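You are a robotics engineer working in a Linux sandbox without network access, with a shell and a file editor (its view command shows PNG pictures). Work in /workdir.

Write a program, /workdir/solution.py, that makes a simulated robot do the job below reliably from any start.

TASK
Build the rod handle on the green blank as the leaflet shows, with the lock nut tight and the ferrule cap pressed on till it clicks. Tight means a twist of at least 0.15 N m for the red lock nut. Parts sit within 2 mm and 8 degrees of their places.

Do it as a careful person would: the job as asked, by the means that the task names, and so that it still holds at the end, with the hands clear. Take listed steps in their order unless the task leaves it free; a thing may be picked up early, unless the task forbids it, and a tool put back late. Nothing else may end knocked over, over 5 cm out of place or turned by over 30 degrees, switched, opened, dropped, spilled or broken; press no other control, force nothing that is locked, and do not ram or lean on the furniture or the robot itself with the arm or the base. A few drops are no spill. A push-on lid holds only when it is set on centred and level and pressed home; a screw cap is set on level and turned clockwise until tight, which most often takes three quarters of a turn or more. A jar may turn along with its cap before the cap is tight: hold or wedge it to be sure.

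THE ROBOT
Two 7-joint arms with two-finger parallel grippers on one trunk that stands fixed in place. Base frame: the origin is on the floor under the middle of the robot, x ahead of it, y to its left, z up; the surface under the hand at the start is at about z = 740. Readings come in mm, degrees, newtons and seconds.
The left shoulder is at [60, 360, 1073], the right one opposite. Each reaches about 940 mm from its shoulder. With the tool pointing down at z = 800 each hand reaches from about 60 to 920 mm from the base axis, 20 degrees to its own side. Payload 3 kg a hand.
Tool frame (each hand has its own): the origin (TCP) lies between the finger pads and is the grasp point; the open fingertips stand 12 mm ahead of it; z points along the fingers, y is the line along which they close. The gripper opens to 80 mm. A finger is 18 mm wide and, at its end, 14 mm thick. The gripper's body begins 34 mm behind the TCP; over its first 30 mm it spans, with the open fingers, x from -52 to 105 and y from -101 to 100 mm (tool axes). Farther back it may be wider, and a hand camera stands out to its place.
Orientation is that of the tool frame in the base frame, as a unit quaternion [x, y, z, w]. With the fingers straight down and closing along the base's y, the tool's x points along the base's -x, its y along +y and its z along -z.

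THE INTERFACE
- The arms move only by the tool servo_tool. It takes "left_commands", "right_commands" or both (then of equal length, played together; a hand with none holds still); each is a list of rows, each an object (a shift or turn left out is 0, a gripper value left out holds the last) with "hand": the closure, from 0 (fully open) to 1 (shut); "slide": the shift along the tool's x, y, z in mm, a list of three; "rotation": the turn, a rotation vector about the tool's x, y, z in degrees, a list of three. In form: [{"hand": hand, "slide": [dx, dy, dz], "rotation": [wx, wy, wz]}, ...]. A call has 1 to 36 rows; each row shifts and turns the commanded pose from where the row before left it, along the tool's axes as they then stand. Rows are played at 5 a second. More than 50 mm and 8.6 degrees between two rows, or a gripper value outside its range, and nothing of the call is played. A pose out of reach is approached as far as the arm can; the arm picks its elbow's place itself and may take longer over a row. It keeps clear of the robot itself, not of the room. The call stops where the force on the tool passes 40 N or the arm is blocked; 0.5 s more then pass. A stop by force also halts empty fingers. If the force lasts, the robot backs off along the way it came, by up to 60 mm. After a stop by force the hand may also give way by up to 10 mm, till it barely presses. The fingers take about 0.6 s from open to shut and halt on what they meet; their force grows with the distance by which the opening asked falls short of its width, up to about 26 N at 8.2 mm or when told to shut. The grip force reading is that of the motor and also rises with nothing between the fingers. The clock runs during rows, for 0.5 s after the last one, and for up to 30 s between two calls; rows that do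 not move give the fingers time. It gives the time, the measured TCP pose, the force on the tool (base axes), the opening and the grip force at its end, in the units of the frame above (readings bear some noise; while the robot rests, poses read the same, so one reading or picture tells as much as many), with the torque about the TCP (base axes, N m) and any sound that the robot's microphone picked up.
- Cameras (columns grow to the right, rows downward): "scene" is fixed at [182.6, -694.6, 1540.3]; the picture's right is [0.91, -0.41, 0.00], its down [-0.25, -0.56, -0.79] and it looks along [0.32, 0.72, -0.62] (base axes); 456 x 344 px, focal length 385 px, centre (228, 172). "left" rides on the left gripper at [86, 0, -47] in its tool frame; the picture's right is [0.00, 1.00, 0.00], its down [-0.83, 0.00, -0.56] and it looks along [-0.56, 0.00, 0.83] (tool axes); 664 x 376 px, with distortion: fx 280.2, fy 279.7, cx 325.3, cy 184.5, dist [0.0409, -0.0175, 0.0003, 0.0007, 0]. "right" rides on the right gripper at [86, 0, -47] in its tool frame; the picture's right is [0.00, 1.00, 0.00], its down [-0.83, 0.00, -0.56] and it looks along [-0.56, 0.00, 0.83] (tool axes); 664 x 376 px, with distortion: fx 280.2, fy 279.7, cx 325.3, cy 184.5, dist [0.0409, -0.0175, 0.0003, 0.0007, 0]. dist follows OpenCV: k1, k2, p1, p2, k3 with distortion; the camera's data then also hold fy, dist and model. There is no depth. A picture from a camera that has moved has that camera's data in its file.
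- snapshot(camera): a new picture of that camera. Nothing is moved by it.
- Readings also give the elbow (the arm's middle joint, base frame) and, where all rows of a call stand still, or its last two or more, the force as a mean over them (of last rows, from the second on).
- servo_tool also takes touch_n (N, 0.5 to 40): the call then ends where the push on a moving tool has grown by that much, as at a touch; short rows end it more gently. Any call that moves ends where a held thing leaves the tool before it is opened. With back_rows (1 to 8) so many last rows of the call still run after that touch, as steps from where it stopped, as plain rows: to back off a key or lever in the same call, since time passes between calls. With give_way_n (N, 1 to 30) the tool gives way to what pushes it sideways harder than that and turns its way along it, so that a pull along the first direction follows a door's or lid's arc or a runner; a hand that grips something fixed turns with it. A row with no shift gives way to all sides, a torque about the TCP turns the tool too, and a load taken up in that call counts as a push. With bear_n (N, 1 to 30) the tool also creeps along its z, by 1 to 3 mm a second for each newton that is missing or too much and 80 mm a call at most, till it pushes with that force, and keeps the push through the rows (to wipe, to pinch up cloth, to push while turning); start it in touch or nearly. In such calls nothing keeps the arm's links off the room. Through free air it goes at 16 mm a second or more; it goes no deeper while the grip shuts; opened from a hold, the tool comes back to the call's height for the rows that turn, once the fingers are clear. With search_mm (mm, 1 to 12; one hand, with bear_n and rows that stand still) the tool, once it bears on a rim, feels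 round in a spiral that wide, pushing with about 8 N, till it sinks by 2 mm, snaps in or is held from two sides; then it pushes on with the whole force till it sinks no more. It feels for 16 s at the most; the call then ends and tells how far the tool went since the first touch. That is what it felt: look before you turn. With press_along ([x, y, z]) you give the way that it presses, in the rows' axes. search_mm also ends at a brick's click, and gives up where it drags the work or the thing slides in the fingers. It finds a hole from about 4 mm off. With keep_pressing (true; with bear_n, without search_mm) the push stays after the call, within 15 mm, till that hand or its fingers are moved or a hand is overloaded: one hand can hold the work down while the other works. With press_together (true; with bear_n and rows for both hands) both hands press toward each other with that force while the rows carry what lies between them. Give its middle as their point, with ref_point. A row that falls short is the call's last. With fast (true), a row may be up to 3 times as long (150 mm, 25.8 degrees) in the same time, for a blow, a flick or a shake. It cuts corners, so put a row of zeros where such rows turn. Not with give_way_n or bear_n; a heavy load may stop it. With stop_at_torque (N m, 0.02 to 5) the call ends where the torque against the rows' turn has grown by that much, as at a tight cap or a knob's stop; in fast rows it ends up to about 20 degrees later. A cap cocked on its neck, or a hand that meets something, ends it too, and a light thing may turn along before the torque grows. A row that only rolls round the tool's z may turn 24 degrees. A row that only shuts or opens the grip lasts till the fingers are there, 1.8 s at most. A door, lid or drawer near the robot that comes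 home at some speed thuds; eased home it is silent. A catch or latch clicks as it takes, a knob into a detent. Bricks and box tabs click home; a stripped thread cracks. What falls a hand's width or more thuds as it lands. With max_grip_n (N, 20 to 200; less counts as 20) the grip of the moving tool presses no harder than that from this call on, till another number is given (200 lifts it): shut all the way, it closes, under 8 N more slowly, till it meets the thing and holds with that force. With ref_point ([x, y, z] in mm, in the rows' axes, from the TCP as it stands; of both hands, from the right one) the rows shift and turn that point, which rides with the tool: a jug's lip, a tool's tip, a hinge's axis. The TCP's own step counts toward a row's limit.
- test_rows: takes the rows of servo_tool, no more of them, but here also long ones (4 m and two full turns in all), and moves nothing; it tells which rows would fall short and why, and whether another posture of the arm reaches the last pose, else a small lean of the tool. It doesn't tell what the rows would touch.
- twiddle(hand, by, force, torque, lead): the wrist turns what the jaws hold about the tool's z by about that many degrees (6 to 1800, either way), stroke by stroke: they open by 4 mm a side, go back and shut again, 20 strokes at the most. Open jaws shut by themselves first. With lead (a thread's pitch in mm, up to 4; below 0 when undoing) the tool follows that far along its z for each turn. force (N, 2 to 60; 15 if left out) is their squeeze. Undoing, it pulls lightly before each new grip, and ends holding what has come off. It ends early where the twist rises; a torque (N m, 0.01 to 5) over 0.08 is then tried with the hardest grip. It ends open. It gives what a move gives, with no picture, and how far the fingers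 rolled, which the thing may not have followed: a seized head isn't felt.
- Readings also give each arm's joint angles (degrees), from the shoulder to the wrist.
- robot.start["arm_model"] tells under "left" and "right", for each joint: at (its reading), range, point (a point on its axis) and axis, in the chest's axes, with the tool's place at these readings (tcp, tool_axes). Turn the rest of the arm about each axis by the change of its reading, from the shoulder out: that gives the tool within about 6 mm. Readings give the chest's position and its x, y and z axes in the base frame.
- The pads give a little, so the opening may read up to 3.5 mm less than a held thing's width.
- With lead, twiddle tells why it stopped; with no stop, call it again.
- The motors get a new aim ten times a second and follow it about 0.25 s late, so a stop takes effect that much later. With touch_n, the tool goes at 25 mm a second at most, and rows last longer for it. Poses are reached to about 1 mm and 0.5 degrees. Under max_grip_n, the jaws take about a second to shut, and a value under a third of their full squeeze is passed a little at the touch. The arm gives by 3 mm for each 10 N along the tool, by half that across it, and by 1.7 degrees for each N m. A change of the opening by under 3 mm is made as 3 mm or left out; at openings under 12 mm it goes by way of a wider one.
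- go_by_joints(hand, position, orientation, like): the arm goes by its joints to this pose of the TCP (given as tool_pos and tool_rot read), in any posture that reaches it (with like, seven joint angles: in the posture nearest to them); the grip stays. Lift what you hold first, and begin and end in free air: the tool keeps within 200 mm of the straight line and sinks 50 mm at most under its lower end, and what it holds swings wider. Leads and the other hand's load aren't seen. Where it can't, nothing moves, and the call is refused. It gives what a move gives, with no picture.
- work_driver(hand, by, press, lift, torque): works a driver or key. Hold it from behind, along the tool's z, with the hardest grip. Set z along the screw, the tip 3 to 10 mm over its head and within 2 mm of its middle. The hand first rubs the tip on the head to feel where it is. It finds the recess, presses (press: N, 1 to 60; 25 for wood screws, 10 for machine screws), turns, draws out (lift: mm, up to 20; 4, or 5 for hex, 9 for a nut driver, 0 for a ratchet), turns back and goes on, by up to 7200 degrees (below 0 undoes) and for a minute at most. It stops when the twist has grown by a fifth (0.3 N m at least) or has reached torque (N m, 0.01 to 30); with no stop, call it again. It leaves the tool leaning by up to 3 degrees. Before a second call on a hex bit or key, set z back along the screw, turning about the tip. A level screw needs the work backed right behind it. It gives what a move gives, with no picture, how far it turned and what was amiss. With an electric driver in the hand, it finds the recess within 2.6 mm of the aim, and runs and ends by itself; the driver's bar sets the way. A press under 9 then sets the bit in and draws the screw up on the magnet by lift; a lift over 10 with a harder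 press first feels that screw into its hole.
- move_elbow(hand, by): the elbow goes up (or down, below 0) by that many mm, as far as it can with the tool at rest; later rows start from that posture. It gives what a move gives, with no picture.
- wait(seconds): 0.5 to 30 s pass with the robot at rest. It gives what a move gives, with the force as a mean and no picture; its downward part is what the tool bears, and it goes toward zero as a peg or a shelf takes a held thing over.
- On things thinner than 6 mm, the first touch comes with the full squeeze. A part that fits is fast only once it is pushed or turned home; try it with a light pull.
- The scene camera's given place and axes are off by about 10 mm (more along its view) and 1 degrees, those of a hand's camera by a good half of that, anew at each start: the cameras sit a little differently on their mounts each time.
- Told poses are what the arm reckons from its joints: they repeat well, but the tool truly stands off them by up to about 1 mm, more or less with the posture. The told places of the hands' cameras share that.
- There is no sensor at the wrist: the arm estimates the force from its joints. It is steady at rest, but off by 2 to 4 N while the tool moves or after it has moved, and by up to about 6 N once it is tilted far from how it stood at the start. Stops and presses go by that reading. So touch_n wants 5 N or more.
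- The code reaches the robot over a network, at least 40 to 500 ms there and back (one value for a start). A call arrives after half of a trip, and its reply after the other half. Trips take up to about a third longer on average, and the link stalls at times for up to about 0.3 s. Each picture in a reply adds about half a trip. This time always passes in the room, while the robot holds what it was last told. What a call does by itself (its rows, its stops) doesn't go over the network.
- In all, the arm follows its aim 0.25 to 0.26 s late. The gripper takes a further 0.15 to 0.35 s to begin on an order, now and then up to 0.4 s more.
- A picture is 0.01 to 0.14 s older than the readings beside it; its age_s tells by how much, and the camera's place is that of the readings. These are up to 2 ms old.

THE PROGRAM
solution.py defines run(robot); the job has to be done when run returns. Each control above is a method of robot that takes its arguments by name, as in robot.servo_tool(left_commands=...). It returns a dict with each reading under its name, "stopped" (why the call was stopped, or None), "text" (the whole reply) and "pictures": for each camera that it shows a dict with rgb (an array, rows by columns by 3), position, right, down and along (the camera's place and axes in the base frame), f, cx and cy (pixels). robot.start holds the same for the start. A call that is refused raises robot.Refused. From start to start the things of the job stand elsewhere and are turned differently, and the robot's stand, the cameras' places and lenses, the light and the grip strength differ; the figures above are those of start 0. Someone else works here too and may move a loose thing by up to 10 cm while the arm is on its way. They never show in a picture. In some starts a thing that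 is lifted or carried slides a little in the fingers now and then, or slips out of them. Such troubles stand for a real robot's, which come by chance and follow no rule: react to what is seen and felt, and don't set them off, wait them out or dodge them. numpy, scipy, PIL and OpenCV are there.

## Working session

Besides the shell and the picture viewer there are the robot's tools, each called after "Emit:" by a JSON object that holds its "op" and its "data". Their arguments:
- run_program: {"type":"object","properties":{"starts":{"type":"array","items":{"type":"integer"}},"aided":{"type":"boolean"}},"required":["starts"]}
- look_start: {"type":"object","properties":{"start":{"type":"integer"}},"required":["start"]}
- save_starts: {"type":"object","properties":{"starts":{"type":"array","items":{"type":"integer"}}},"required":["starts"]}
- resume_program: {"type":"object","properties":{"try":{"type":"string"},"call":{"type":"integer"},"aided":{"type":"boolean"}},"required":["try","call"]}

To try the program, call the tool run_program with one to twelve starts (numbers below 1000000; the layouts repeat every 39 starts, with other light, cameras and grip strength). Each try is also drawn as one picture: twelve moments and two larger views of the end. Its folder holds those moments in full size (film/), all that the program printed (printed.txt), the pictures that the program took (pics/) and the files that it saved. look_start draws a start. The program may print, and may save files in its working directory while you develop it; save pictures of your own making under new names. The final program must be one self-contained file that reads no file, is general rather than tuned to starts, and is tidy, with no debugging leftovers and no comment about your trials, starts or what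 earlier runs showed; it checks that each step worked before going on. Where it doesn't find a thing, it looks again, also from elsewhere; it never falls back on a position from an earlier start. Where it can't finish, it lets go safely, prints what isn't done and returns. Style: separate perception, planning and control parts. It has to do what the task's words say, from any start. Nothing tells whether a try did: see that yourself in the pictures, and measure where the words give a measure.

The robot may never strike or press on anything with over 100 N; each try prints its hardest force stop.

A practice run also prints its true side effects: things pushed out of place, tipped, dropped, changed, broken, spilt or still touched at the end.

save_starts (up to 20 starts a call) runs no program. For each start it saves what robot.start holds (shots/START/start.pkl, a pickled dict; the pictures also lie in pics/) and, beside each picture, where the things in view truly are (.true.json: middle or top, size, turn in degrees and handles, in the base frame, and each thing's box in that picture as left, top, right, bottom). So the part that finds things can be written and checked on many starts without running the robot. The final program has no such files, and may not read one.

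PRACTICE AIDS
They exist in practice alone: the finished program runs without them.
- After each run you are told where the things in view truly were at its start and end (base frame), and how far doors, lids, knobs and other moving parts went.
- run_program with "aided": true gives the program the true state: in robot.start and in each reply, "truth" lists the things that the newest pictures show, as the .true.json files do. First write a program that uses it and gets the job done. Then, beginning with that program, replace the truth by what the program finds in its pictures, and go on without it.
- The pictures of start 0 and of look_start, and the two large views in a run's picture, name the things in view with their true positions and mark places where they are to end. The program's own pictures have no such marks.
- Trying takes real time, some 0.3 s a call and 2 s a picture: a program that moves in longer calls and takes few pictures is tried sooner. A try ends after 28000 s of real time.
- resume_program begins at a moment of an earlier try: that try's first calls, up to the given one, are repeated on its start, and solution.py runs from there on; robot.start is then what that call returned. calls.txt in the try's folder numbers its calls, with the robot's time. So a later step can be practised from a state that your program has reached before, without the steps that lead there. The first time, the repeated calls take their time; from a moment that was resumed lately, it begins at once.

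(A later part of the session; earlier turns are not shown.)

View /tmp/scenes0.png

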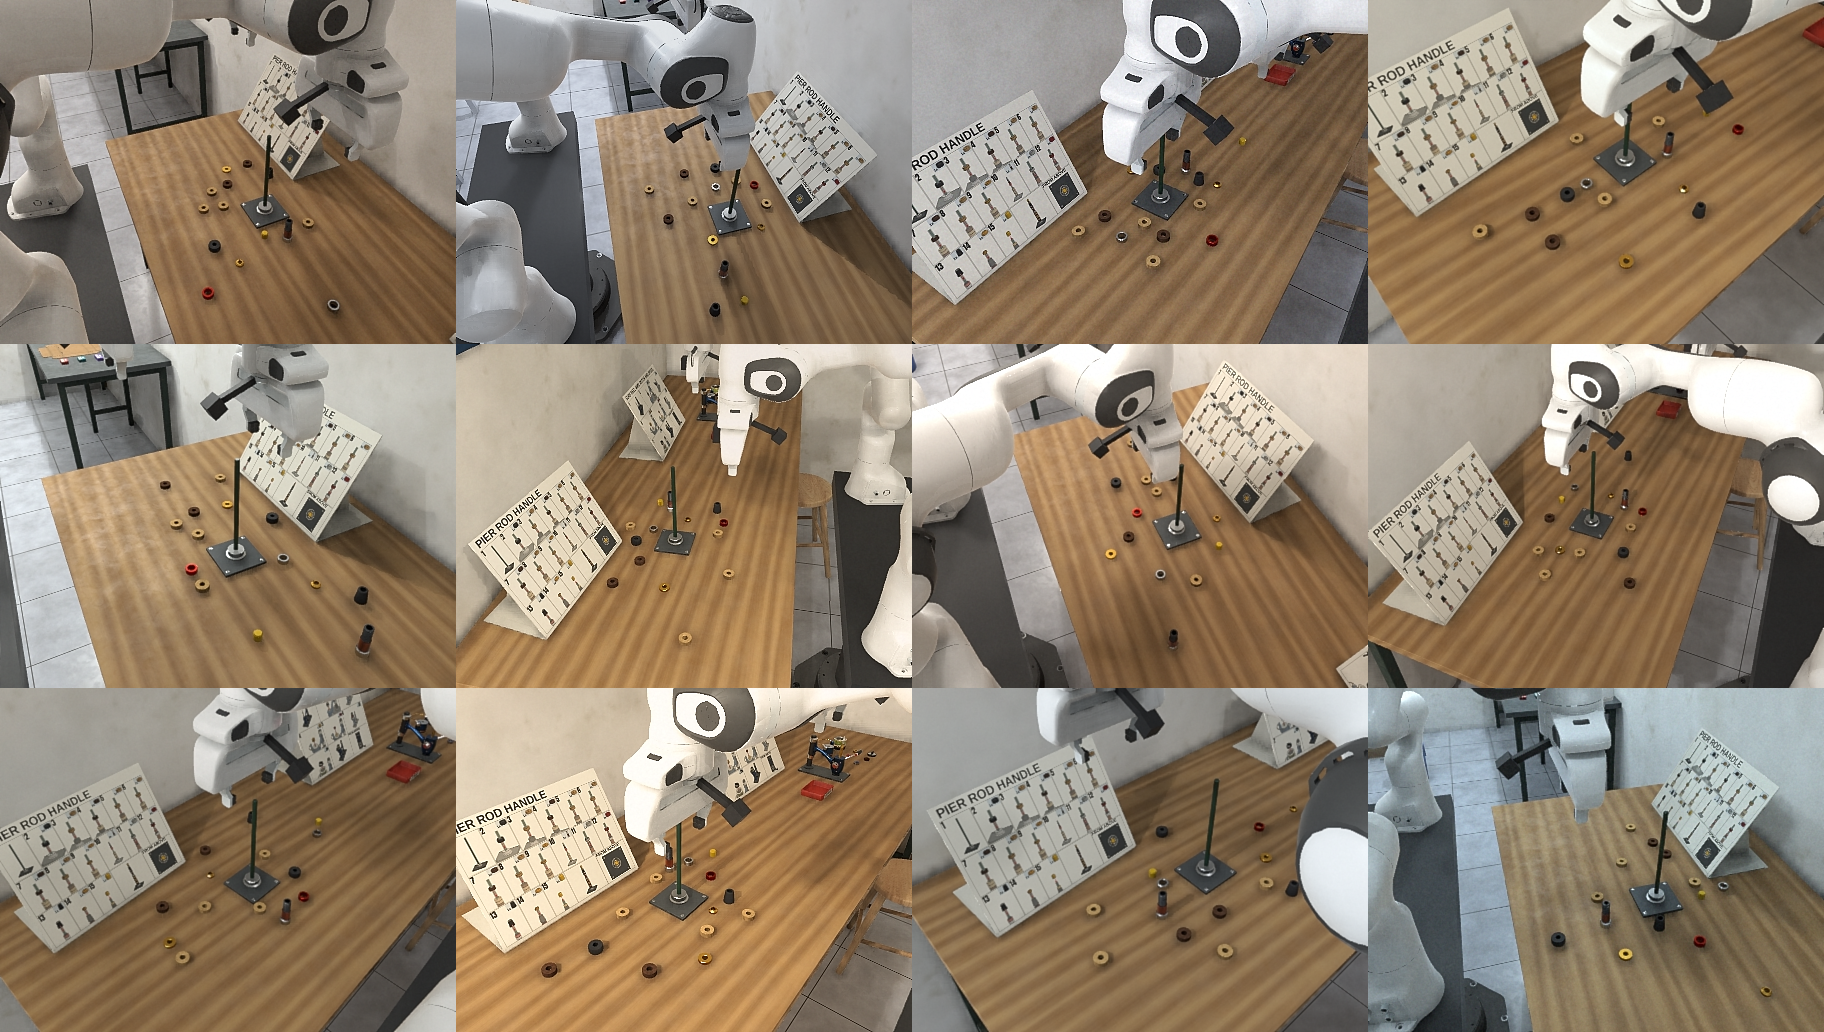

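```bash
cd /workdir; cat > /tmp/a.py <<'E'
import pickle, json, numpy as np, cv2
for i in range(40):
    for c in ['scene','left','right']:
        t=json.load(open(f'shots/{i}/pics/000_{c}.true.json'))
        for th in t['things']:
            if th['name']=='leaflet' or th['size'][0]>40: print(i,c,th)
ims=[pickle.load(open(f'shots/{i}/start.pkl','rb'))['pictures']['left']['rgb'] for i in range(12)]
cv2.imwrite(f'/tmp/left0.png',np.vstack([np.hstack(ims[r*3:r*3+3]) for r in range(4)])[:,:,::-1])
E
python3 /tmp/a.py
```

```text
14 scene {'name': 'leaflet', 'centre': [914.0, 375.0, 873.0], 'size': [420.0, 193.0, 265.0], 'yaw': -87.0, 'tilt': 0, 'foot_top_z': [740.0, 1005.0], 'box': [0, 105, 137, 344]}
14 left {'name': 'leaflet', 'centre': [914.0, 375.0, 873.0], 'size': [420.0, 193.0, 265.0], 'yaw': -87.0, 'tilt': 0, 'foot_top_z': [740.0, 1005.0], 'box': [313, 166, 665, 378]}
14 right {'name': 'leaflet', 'centre': [914.0, 375.0, 873.0], 'size': [420.0, 193.0, 265.0], 'yaw': -87.0, 'tilt': 0, 'foot_top_z': [740.0, 1005.0], 'box': [521, 161, 670, 345]}
19 scene {'name': 'leaflet', 'centre': [876.0, 298.0, 873.0], 'size': [420.0, 193.0, 265.0], 'yaw': -90.0, 'tilt': 0, 'foot_top_z': [740.0, 1005.0], 'box': [222, 75, 330, 197]}
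19 left {'name': 'leaflet', 'centre': [876.0, 298.0, 873.0], 'size': [420.0, 193.0, 265.0], 'yaw': -90.0, 'tilt': 0, 'foot_top_z': [740.0, 1005.0], 'box': [186, 189, 480, 379]}
19 right {'name': 'leaflet', 'centre': [876.0, 298.0, 873.0], 'size': [420.0, 193.0, 265.0], 'yaw': -90.0, 'tilt': 0, 'foot_top_z': [740.0, 1005.0], 'box': [475, 142, 669, 332]}
21 scene {'name': 'leaflet', 'centre': [910.0, 188.0, 873.0], 'size': [420.0, 193.0, 265.0], 'yaw': -96.0, 'tilt': 0, 'foot_top_z': [740.0, 1005.0], 'box': [0, 41, 184, 261]}
21 left {'name': 'leaflet', 'centre': [910.0, 188.0, 873.0], 'size': [420.0, 193.0, 265.0], 'yaw': -96.0, 'tilt': 0, 'foot_top_z': [740.0, 1005.0], 'box': [135, 143, 437, 349]}
21 right {'name': 'leaflet', 'centre': [910.0, 188.0, 873.0], 'size': [420.0, 193.0, 265.0], 'yaw': -96.0, 'tilt': 0, 'foot_top_z': [740.0, 1005.0], 'box': [387, 180, 658, 355]}
22 scene {'name': 'leaflet', 'centre': [907.0, 107.0, 873.0], 'size': [420.0, 193.0, 265.0], 'yaw': -89.0, 'tilt': 0, 'foot_top_z': [740.0, 1005.0], 'box': [0, 66, 151, 322]}
22 left {'name': 'leaflet', 'centre': [907.0, 107.0, 873.0], 'size': [420.0, 193.0, 265.0], 'yaw': -89.0, 'tilt': 0, 'foot_top_z': [740.0, 1005.0], 'box': [187, 161, 459, 345]}
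22 right {'name': 'leaflet', 'centre': [907.0, 107.0, 873.0], 'size': [420.0, 193.0, 265.0], 'yaw': -89.0, 'tilt': 0, 'foot_top_z': [740.0, 1005.0], 'box': [421, 231, 670, 378]}
27 scene {'name': 'leaflet', 'centre': [871.0, 220.0, 873.0], 'size': [420.0, 193.0, 265.0], 'yaw': -85.0, 'tilt': 0, 'foot_top_z': [740.0, 1005.0], 'box': [32, 0, 210, 88]}
27 left {'name': 'leaflet', 'centre': [871.0, 220.0, 873.0], 'size': [420.0, 193.0, 265.0], 'yaw': -85.0, 'tilt': 0, 'foot_top_z': [740.0, 1005.0], 'box': [194, 129, 473, 321]}
27 right {'name': 'leaflet', 'centre': [871.0, 220.0, 873.0], 'size': [420.0, 193.0, 265.0], 'yaw': -85.0, 'tilt': 0, 'foot_top_z': [740.0, 1005.0], 'box': [453, 180, 670, 349]}
35 scene {'name': 'leaflet', 'centre': [884.0, 151.0, 873.0], 'size': [420.0, 193.0, 265.0], 'yaw': -90.0, 'tilt': 0, 'foot_top_z': [740.0, 1005.0], 'box': [0, 85, 177, 326]}
35 left {'name': 'leaflet', 'centre': [884.0, 151.0, 873.0], 'size': [420.0, 193.0, 265.0], 'yaw': -90.0, 'tilt': 0, 'foot_top_z': [740.0, 1005.0], 'box': [171, 125, 472, 307]}
35 right {'name': 'leaflet', 'centre': [884.0, 151.0, 873.0], 'size': [420.0, 193.0, 265.0], 'yaw': -90.0, 'tilt': 0, 'foot_top_z': [740.0, 1005.0], 'box': [446, 187, 670, 347]}
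36 scene {'name': 'leaflet', 'centre': [936.0, 119.0, 873.0], 'size': [420.0, 193.0, 265.0], 'yaw': -99.0, 'tilt': 0, 'foot_top_z': [740.0, 1005.0], 'box': [203, 17, 336, 158]}
36 left {'name': 'leaflet', 'centre': [936.0, 119.0, 873.0], 'size': [420.0, 193.0, 265.0], 'yaw': -99.0, 'tilt': 0, 'foot_top_z': [740.0, 1005.0], 'box': [243, 171, 522, 379]}
36 right {'name': 'leaflet', 'centre': [936.0, 119.0, 873.0], 'size': [420.0, 193.0, 265.0], 'yaw': -99.0, 'tilt': 0, 'foot_top_z': [740.0, 1005.0], 'box': [433, 221, 670, 378]}
37 scene {'name': 'leaflet', 'centre': [878.0, 213.0, 873.0], 'size': [420.0, 193.0, 265.0], 'yaw': -91.0, 'tilt': 0, 'foot_top_z': [740.0, 1005.0], 'box': [16, 96, 220, 284]}
37 left {'name': 'leaflet', 'centre': [878.0, 213.0, 873.0], 'size': [420.0, 193.0, 265.0], 'yaw': -91.0, 'tilt': 0, 'foot_top_z': [740.0, 1005.0], 'box': [207, 138, 484, 313]}
37 right {'name': 'leaflet', 'centre': [878.0, 213.0, 873.0], 'size': [420.0, 193.0, 265.0], 'yaw': -91.0, 'tilt': 0, 'foot_top_z': [740.0, 1005.0], 'box': [470, 193, 670, 379]}
```

View /tmp/left0.png

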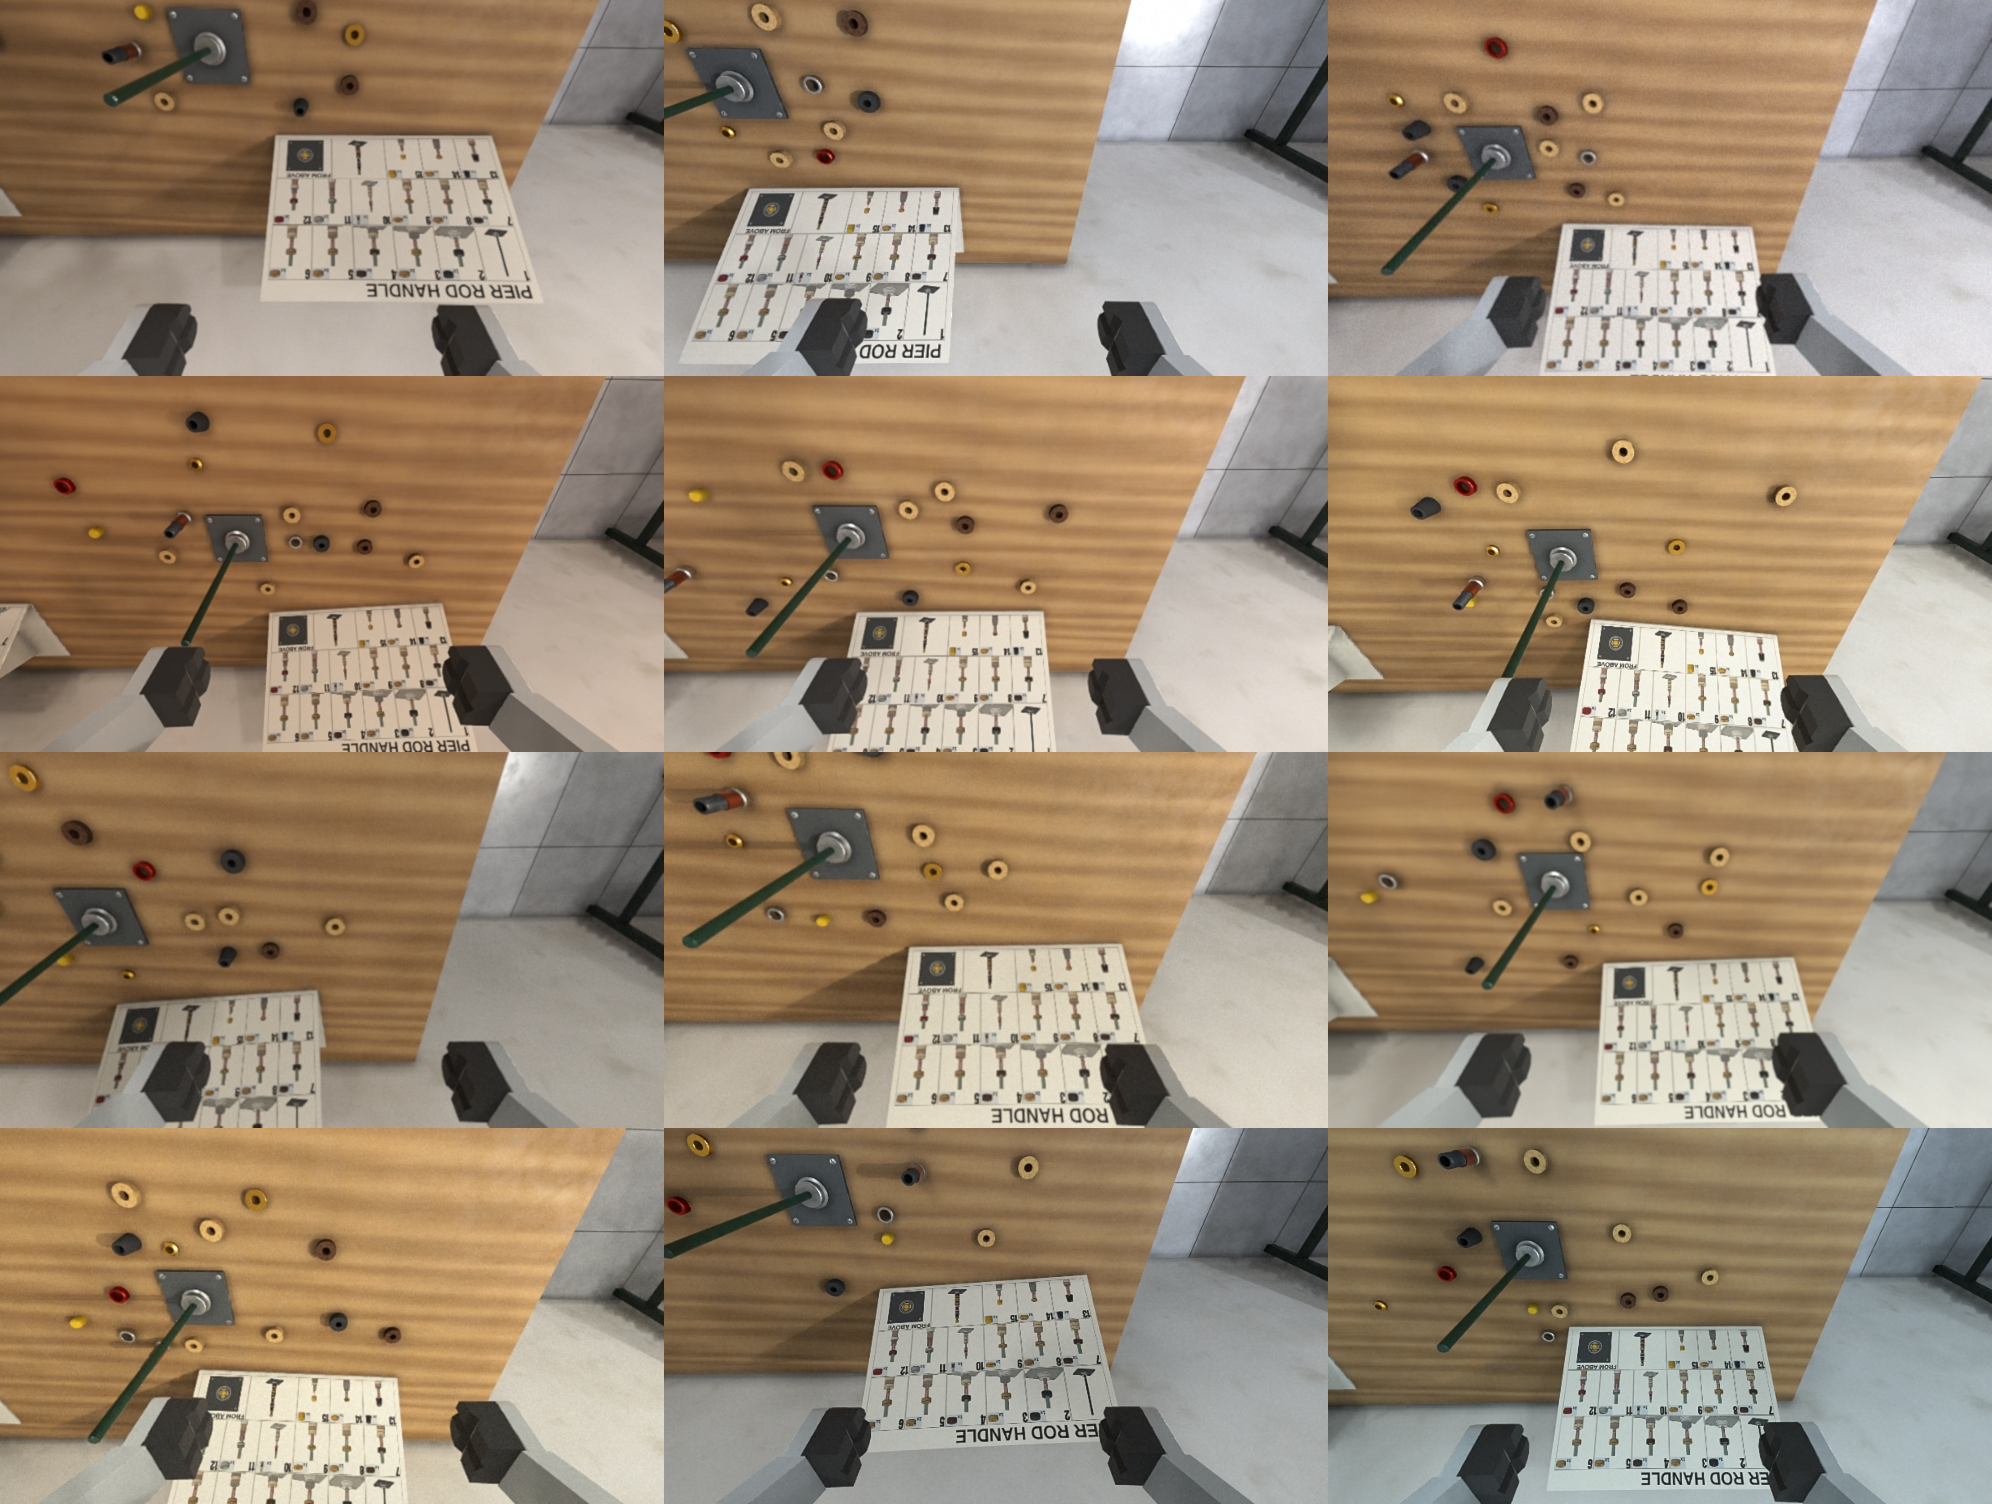

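```bash
mkdir -p /workdir/dev; cd /workdir; cat > dev/base.py <<'E'
import numpy as np, cv2, pickle, json
from scipy.spatial.transform import Rotation as Rot
np.set_printoptions(precision=2, suppress=True, linewidth=200)
def unit(v): v=np.asarray(v,float); return v/np.linalg.norm(v)
def ray(p,uv):
    uv=np.atleast_2d(np.asarray(uv,float))
    K=np.array([[p['f'],0,p['cx']],[0,p.get('fy',p['f']),p['cy']],[0,0,1]])
    n=cv2.undistortPoints(uv.reshape(-1,1,2),K,np.array(p.get('dist',[0]*5),float)).reshape(-1,2)
    return n[:,:1]*np.array(p['right'])+n[:,1:]*np.array(p['down'])+np.array(p['along'])
def onz(p,uv,z):
    d=ray(p,uv); o=np.array(p['position']); return o+d*((z-o[2])/d[:,2:3])
def proj(p,X):
    X=np.atleast_2d(np.asarray(X,float))-np.array(p['position'])
    z=X@np.array(p['along']); x=X@np.array(p['right'])/z; y=X@np.array(p['down'])/z
    k1,k2,p1,p2,k3=p.get('dist',[0]*5); r2=x*x+y*y; s=1+k1*r2+k2*r2*r2+k3*r2**3
    xd=x*s+2*p1*x*y+p2*(r2+2*x*x); yd=y*s+p1*(r2+2*y*y)+2*p2*x*y
    return np.c_[p['f']*xd+p['cx'],p.get('fy',p['f'])*yd+p['cy']]
class Arm:
    def __init__(s,robot,side):
        s.r=robot; s.side=side; s.take(robot.start)
    def take(s,r):
        s.last=r
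        if s.side+'_tool_pos' in r:
            s.p=np.array(r[s.side+'_tool_pos'],float); s.R=Rot.from_quat(r[s.side+'_tool_rot']).as_matrix()
        return r
    def rows(s,p,R,hand=None,step=45,ang=8,p0=None,R0=None):
        p0=s.p if p0 is None else p0; R0=s.R if R0 is None else R0
        rv=Rot.from_matrix(R0.T@R).as_rotvec()
        n=max(1,int(np.ceil(max(np.linalg.norm(p-p0)/step,np.degrees(np.linalg.norm(rv))/ang))))
        out=[]; Rc=R0
        for i in range(n):
            row={'slide':(Rc.T@(p-p0)/n).tolist(),'rotation':np.degrees(rv/n).tolist()}
            if hand is not None: row['hand']=hand
            out.append(row); Rc=Rc@Rot.from_rotvec(rv/n).as_matrix()
        return out
    def play(s,rows,**k):
        for i in range(0,len(rows),36):
            r=s.take(s.r.servo_tool(**{s.side+'_commands':rows[i:i+36]},**k))
            if r['stopped']: print('STOP',r['stopped']); break
        return r
    def move(s,p,R=None,hand=None,step=45,ang=8,**k):
        R=s.R if R is None else R; p=np.array(p,float)
        r=s.play(s.rows(p,R,hand,step,ang),**k)
        print(s.side,'to',p,'err',s.p-p,np.degrees(Rot.from_matrix(R.T@s.R).as_rotvec()),'F',r[s.side+'_ft_force'],'w',r[s.side+'_width'],'j',r[s.side+'_joint angles'],'t',r['time_s'])
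        return r
    def snap(s):
        return s.r.snapshot(camera=s.side)['pictures'][s.side]
DOWN=np.array([[-1.,0,0],[0,1,0],[0,0,-1]])
def Rz(a): return Rot.from_euler('z',a,degrees=True).as_matrix()
def Ry(a): return Rot.from_euler('y',a,degrees=True).as_matrix()
def Rx(a): return Rot.from_euler('x',a,degrees=True).as_matrix()
CAM=np.array([86.,0,-47])
def loadpic(path):
    p=json.load(open(path+'.json')); p['rgb']=cv2.imread(path+'.png')[:,:,::-1].copy(); return p
E
cat > /tmp/a.py <<'E'
import sys; sys.path.insert(0,'dev')
from base import *
s=pickle.load(open('shots/0/start.pkl','rb'))
p=s['pictures']['left']
print(onz(p,[[275,135],[492,135]],742))
print(onz(p,[[261,301],[543,303]],1005))
print(onz(p,[[165,9],[240,11],[251,83],[175,83]],746))
print(onz(p,[[207,49]],760))
for z in (1000,1020,1040,1060): print(onz(p,[[112,99]],z))
E
python3 /tmp/a.py
```

```text
[[769.8  100.95 742.  ]
 [771.12 529.64 742.  ]]
[[ 924.3   103.26 1005.  ]
 [ 925.75  527.17 1005.  ]]
[[560.27 -44.85 746.  ]
 [561.93  69.31 746.  ]
 [668.94  69.64 746.  ]
 [669.91 -63.48 746.  ]]
[[613.09  10.93 760.  ]]
[[ 618.81    5.83 1000.  ]]
[[ 612.5    20.83 1020.  ]]
[[ 606.2    35.83 1040.  ]]
[[ 599.89   50.83 1060.  ]]
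```

```bash
cd /workdir; cat > solution.py <<'E'
import sys; sys.path.insert(0,'/workdir/dev')
from base import *
def run(robot):
    L=Arm(robot,'left')
    R=Ry(-25.5)@DOWN
    n=unit([-263,0,155]); b=np.array([770,0,742.]); t=np.array([925,0,1005.])
    L.move([620,315,1150],R)
    for d,pts in ((260,[(0.6,315)]),(135,[(0.85,420),(0.85,315),(0.85,210),(0.55,210),(0.55,315),(0.55,420),(0.27,420),(0.27,315),(0.27,210)])):
        for s,y in pts:
            c=b+(t-b)*s+np.array([0,y,0])+n*d
            L.move(c-R@CAM,R); robot.wait(seconds=0.5)
            L.snap()
E
```

```text
(no output)
```

Emit:
{"op": "run_program", "data": {"starts": [0]}}

```text
start 0: the program ran to its end; ended at 28 s after 31 calls; force stops 0; side effects: none; picture: runs/003_start0/film.png
truly, at the start (base frame, mm): rubber butt ring middle [424.0, -51.0, 749.0], turned -91.0 degrees; pale cork ring middle [451.0, 101.0, 746.0], turned 86.0 degrees; dark cork ring middle [563.0, 177.0, 746.0], turned 121.0 degrees; pale cork ring middle [702.0, -81.0, 746.0], turned 82.0 degrees; pale cork ring middle [510.0, 88.0, 746.0], turned 62.0 degrees; dark cork ring middle [670.0, 249.0, 746.0], turned 157.0 degrees; pale cork ring middle [502.0, 164.0, 746.0], turned 72.0 degrees; gold trim ring middle [592.0, 252.0, 744.0], turned 75.0 degrees; reel seat middle [619.0, -104.0, 777.0], turned 100.0 degrees; sliding hood middle [607.0, -332.0, 747.0], turned 135.0 degrees; tapered fore grip middle [708.0, 162.0, 757.0], turned -8.0 degrees; winding check middle [463.0, -126.0, 744.0], turned -70.0 degrees; red lock nut middle [354.0, -178.0, 746.0], turned 3.0 degrees; yellow ferrule cap middle [567.0, -70.0, 749.0], turned 73.0 degrees
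truly, at the end (base frame, mm): rubber butt ring middle [424.0, -51.0, 749.0], turned -91.0 degrees; pale cork ring middle [451.0, 101.0, 746.0], turned 86.0 degrees; dark cork ring middle [563.0, 177.0, 746.0], turned 121.0 degrees; pale cork ring middle [702.0, -81.0, 746.0], turned 82.0 degrees; pale cork ring middle [510.0, 88.0, 746.0], turned 62.0 degrees; dark cork ring middle [670.0, 249.0, 746.0], turned 157.0 degrees; pale cork ring middle [502.0, 164.0, 746.0], turned 72.0 degrees; gold trim ring middle [592.0, 252.0, 744.0], turned 75.0 degrees; reel seat middle [619.0, -104.0, 777.0], turned 100.0 degrees; sliding hood middle [607.0, -332.0, 747.0], turned 135.0 degrees; tapered fore grip middle [708.0, 162.0, 757.0], turned -8.0 degrees; winding check middle [463.0, -126.0, 744.0], turned -70.0 degrees; red lock nut middle [354.0, -178.0, 746.0], turned 3.0 degrees; yellow ferrule cap middle [567.0, -70.0, 749.0], turned 73.0 degrees; leaflet middle [863.0, 320.0, 873.0], turned -90.0 degrees
left to [ 620.  315. 1150.] err [0.3 0.5 0.1] [-0.03  0.09 -0.11] F [1.0, -0.7, 1.2] w 80.0 j [5.9, -12.2, -0.9, 129.0, -3.9, 37.9, 7.6] t 1.7
left to [ 736.86  315.   1026.41] err [ 0.04 -0.8  -0.51] [-0.14  0.21 -0.09] F [-0.1, -0.7, 1.3] w 80.0 j [5.2, 15.0, -1.3, 114.5, -3.5, 25.2, 6.9] t 3.2
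left to [ 883.3  420.  1028.7] err [ 0.1 -0.8  2. ] [ 0.25 -0.04  0.06] F [-0.6, -2.0, 2.3] w 80.0 j [-4.7, 41.7, 0.5, 71.3, 2.8, 41.6, -6.3] t 5.9
left to [ 883.3  315.  1028.7] err [-0.2  0.9 -0.9] [ 0.   -0.15  0.  ] F [0.2, 1.2, 0.7] w 80.0 j [4.2, 41.4, -1.4, 72.3, -0.9, 40.7, 3.9] t 8.1
left to [ 883.3  210.  1028.7] err [-0.2 -0.2 -1.4] [ 0.03 -0.04  0.11] F [-0.3, 0.9, 1.4] w 80.0 j [12.9, 44.9, -2.9, 66.3, -4.1, 43.8, 13.6] t 10.4
left to [836.8 210.  949.8] err [ 0.2 -0.1  1.5] [ 0.14 -0.27  0.09] F [0.4, -0.9, 0.3] w 80.0 j [14.3, 39.9, -3.8, 86.6, -5.5, 28.3, 16.1] t 12.7
left to [836.8 315.  949.8] err [ 0.6 -1.1 -0.4] [-0.11  0.32  0.03] F [-1.1, -0.9, -1.0] w 80.0 j [4.4, 37.7, -1.1, 90.5, -2.4, 26.6, 5.5] t 15.7
left to [836.8 420.  949.8] err [-0.9 -0.1  0.3] [-0.09 -0.15  0.14] F [0.7, 0.5, 1.1] w 80.0 j [-6.4, 37.5, 2.2, 91.0, 1.4, 26.0, -6.2] t 18.7
left to [793.4  420.   876.16] err [0.8  0.7  0.14] [-0.09 -0.15  0.14] F [0.4, -0.4, 0.9] w 80.0 j [-7.3, 38.4, 2.8, 102.3, 1.9, 13.8, -7.3] t 21.5
left to [793.4  315.   876.16] err [-0.    1.   -0.36] [-0.13  0.09 -0.56] F [-1.0, 0.9, 1.4] w 80.0 j [6.5, 38.2, -3.2, 102.6, -0.2, 13.9, 5.2] t 23.8
left to [793.4  210.   876.16] err [-0.6  -1.3   0.44] [0.25 0.21 0.06] F [0.2, -1.1, 0.9] w 80.0 j [18.9, 40.3, -7.9, 98.7, -2.3, 16.5, 16.0] t 26.4
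```

```bash
cd /workdir; ls runs/003_start0 runs/003_start0/pics; cat runs/003_start0/calls.txt | head; cat > /tmp/a.py <<'E'
import glob,cv2,numpy as np
fs=sorted(glob.glob('runs/003_start0/pics/*left.png'))
print(fs)
ims=[cv2.imread(f)[::-1,::-1] for f in fs]
E
python3 /tmp/a.py
```

```text
runs/003_start0:
calls.txt
film
film.png
pics
printed.txt
solution.py

runs/003_start0/pics:
000_left.json
000_left.png
000_right.json
000_right.png
000_scene.json
000_scene.png
004_left.json
004_left.png
008_left.json
008_left.png
011_left.json
011_left.png
015_left.json
015_left.png
018_left.json
018_left.png
022_left.json
022_left.png
025_left.json
025_left.png
029_left.json
029_left.png
032_left.json
032_left.png
035_left.json
035_left.png
1 1.7 s servo_tool
2 3.2 s servo_tool
3 4.2 s wait
4 4.3 s snapshot
5 5.9 s servo_tool
6 6.9 s wait
7 7.0 s snapshot
8 8.1 s servo_tool
9 9.2 s wait
10 9.2 s snapshot
['runs/003_start0/pics/000_left.png', 'runs/003_start0/pics/004_left.png', 'runs/003_start0/pics/008_left.png', 'runs/003_start0/pics/011_left.png', 'runs/003_start0/pics/015_left.png', 'runs/003_start0/pics/018_left.png', 'runs/003_start0/pics/022_left.png', 'runs/003_start0/pics/025_left.png', 'runs/003_start0/pics/029_left.png', 'runs/003_start0/pics/032_left.png', 'runs/003_start0/pics/035_left.png']
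```

```bash
cd /workdir; cat > /tmp/a.py <<'E'
import glob,cv2,numpy as np
fs=sorted(glob.glob('runs/003_start0/pics/*left.png'))[1:]
ims=[cv2.imread(f)[::-1,::-1] for f in fs]
up=lambda im,k: cv2.resize(im,None,fx=k,fy=k,interpolation=cv2.INTER_CUBIC)
cv2.imwrite('/tmp/l0.png',up(ims[0],2.5))
cv2.imwrite('/tmp/l1.png',up(np.vstack([ims[1][60:],ims[3][60:]]),2.5))
cv2.imwrite('/tmp/l2.png',up(np.vstack([ims[6][60:],ims[4][60:]]),2.5))
cv2.imwrite('/tmp/l3.png',up(np.vstack([ims[7][60:],ims[9][60:]]),2.5))
E
python3 /tmp/a.py
```

```text
(no output)
```

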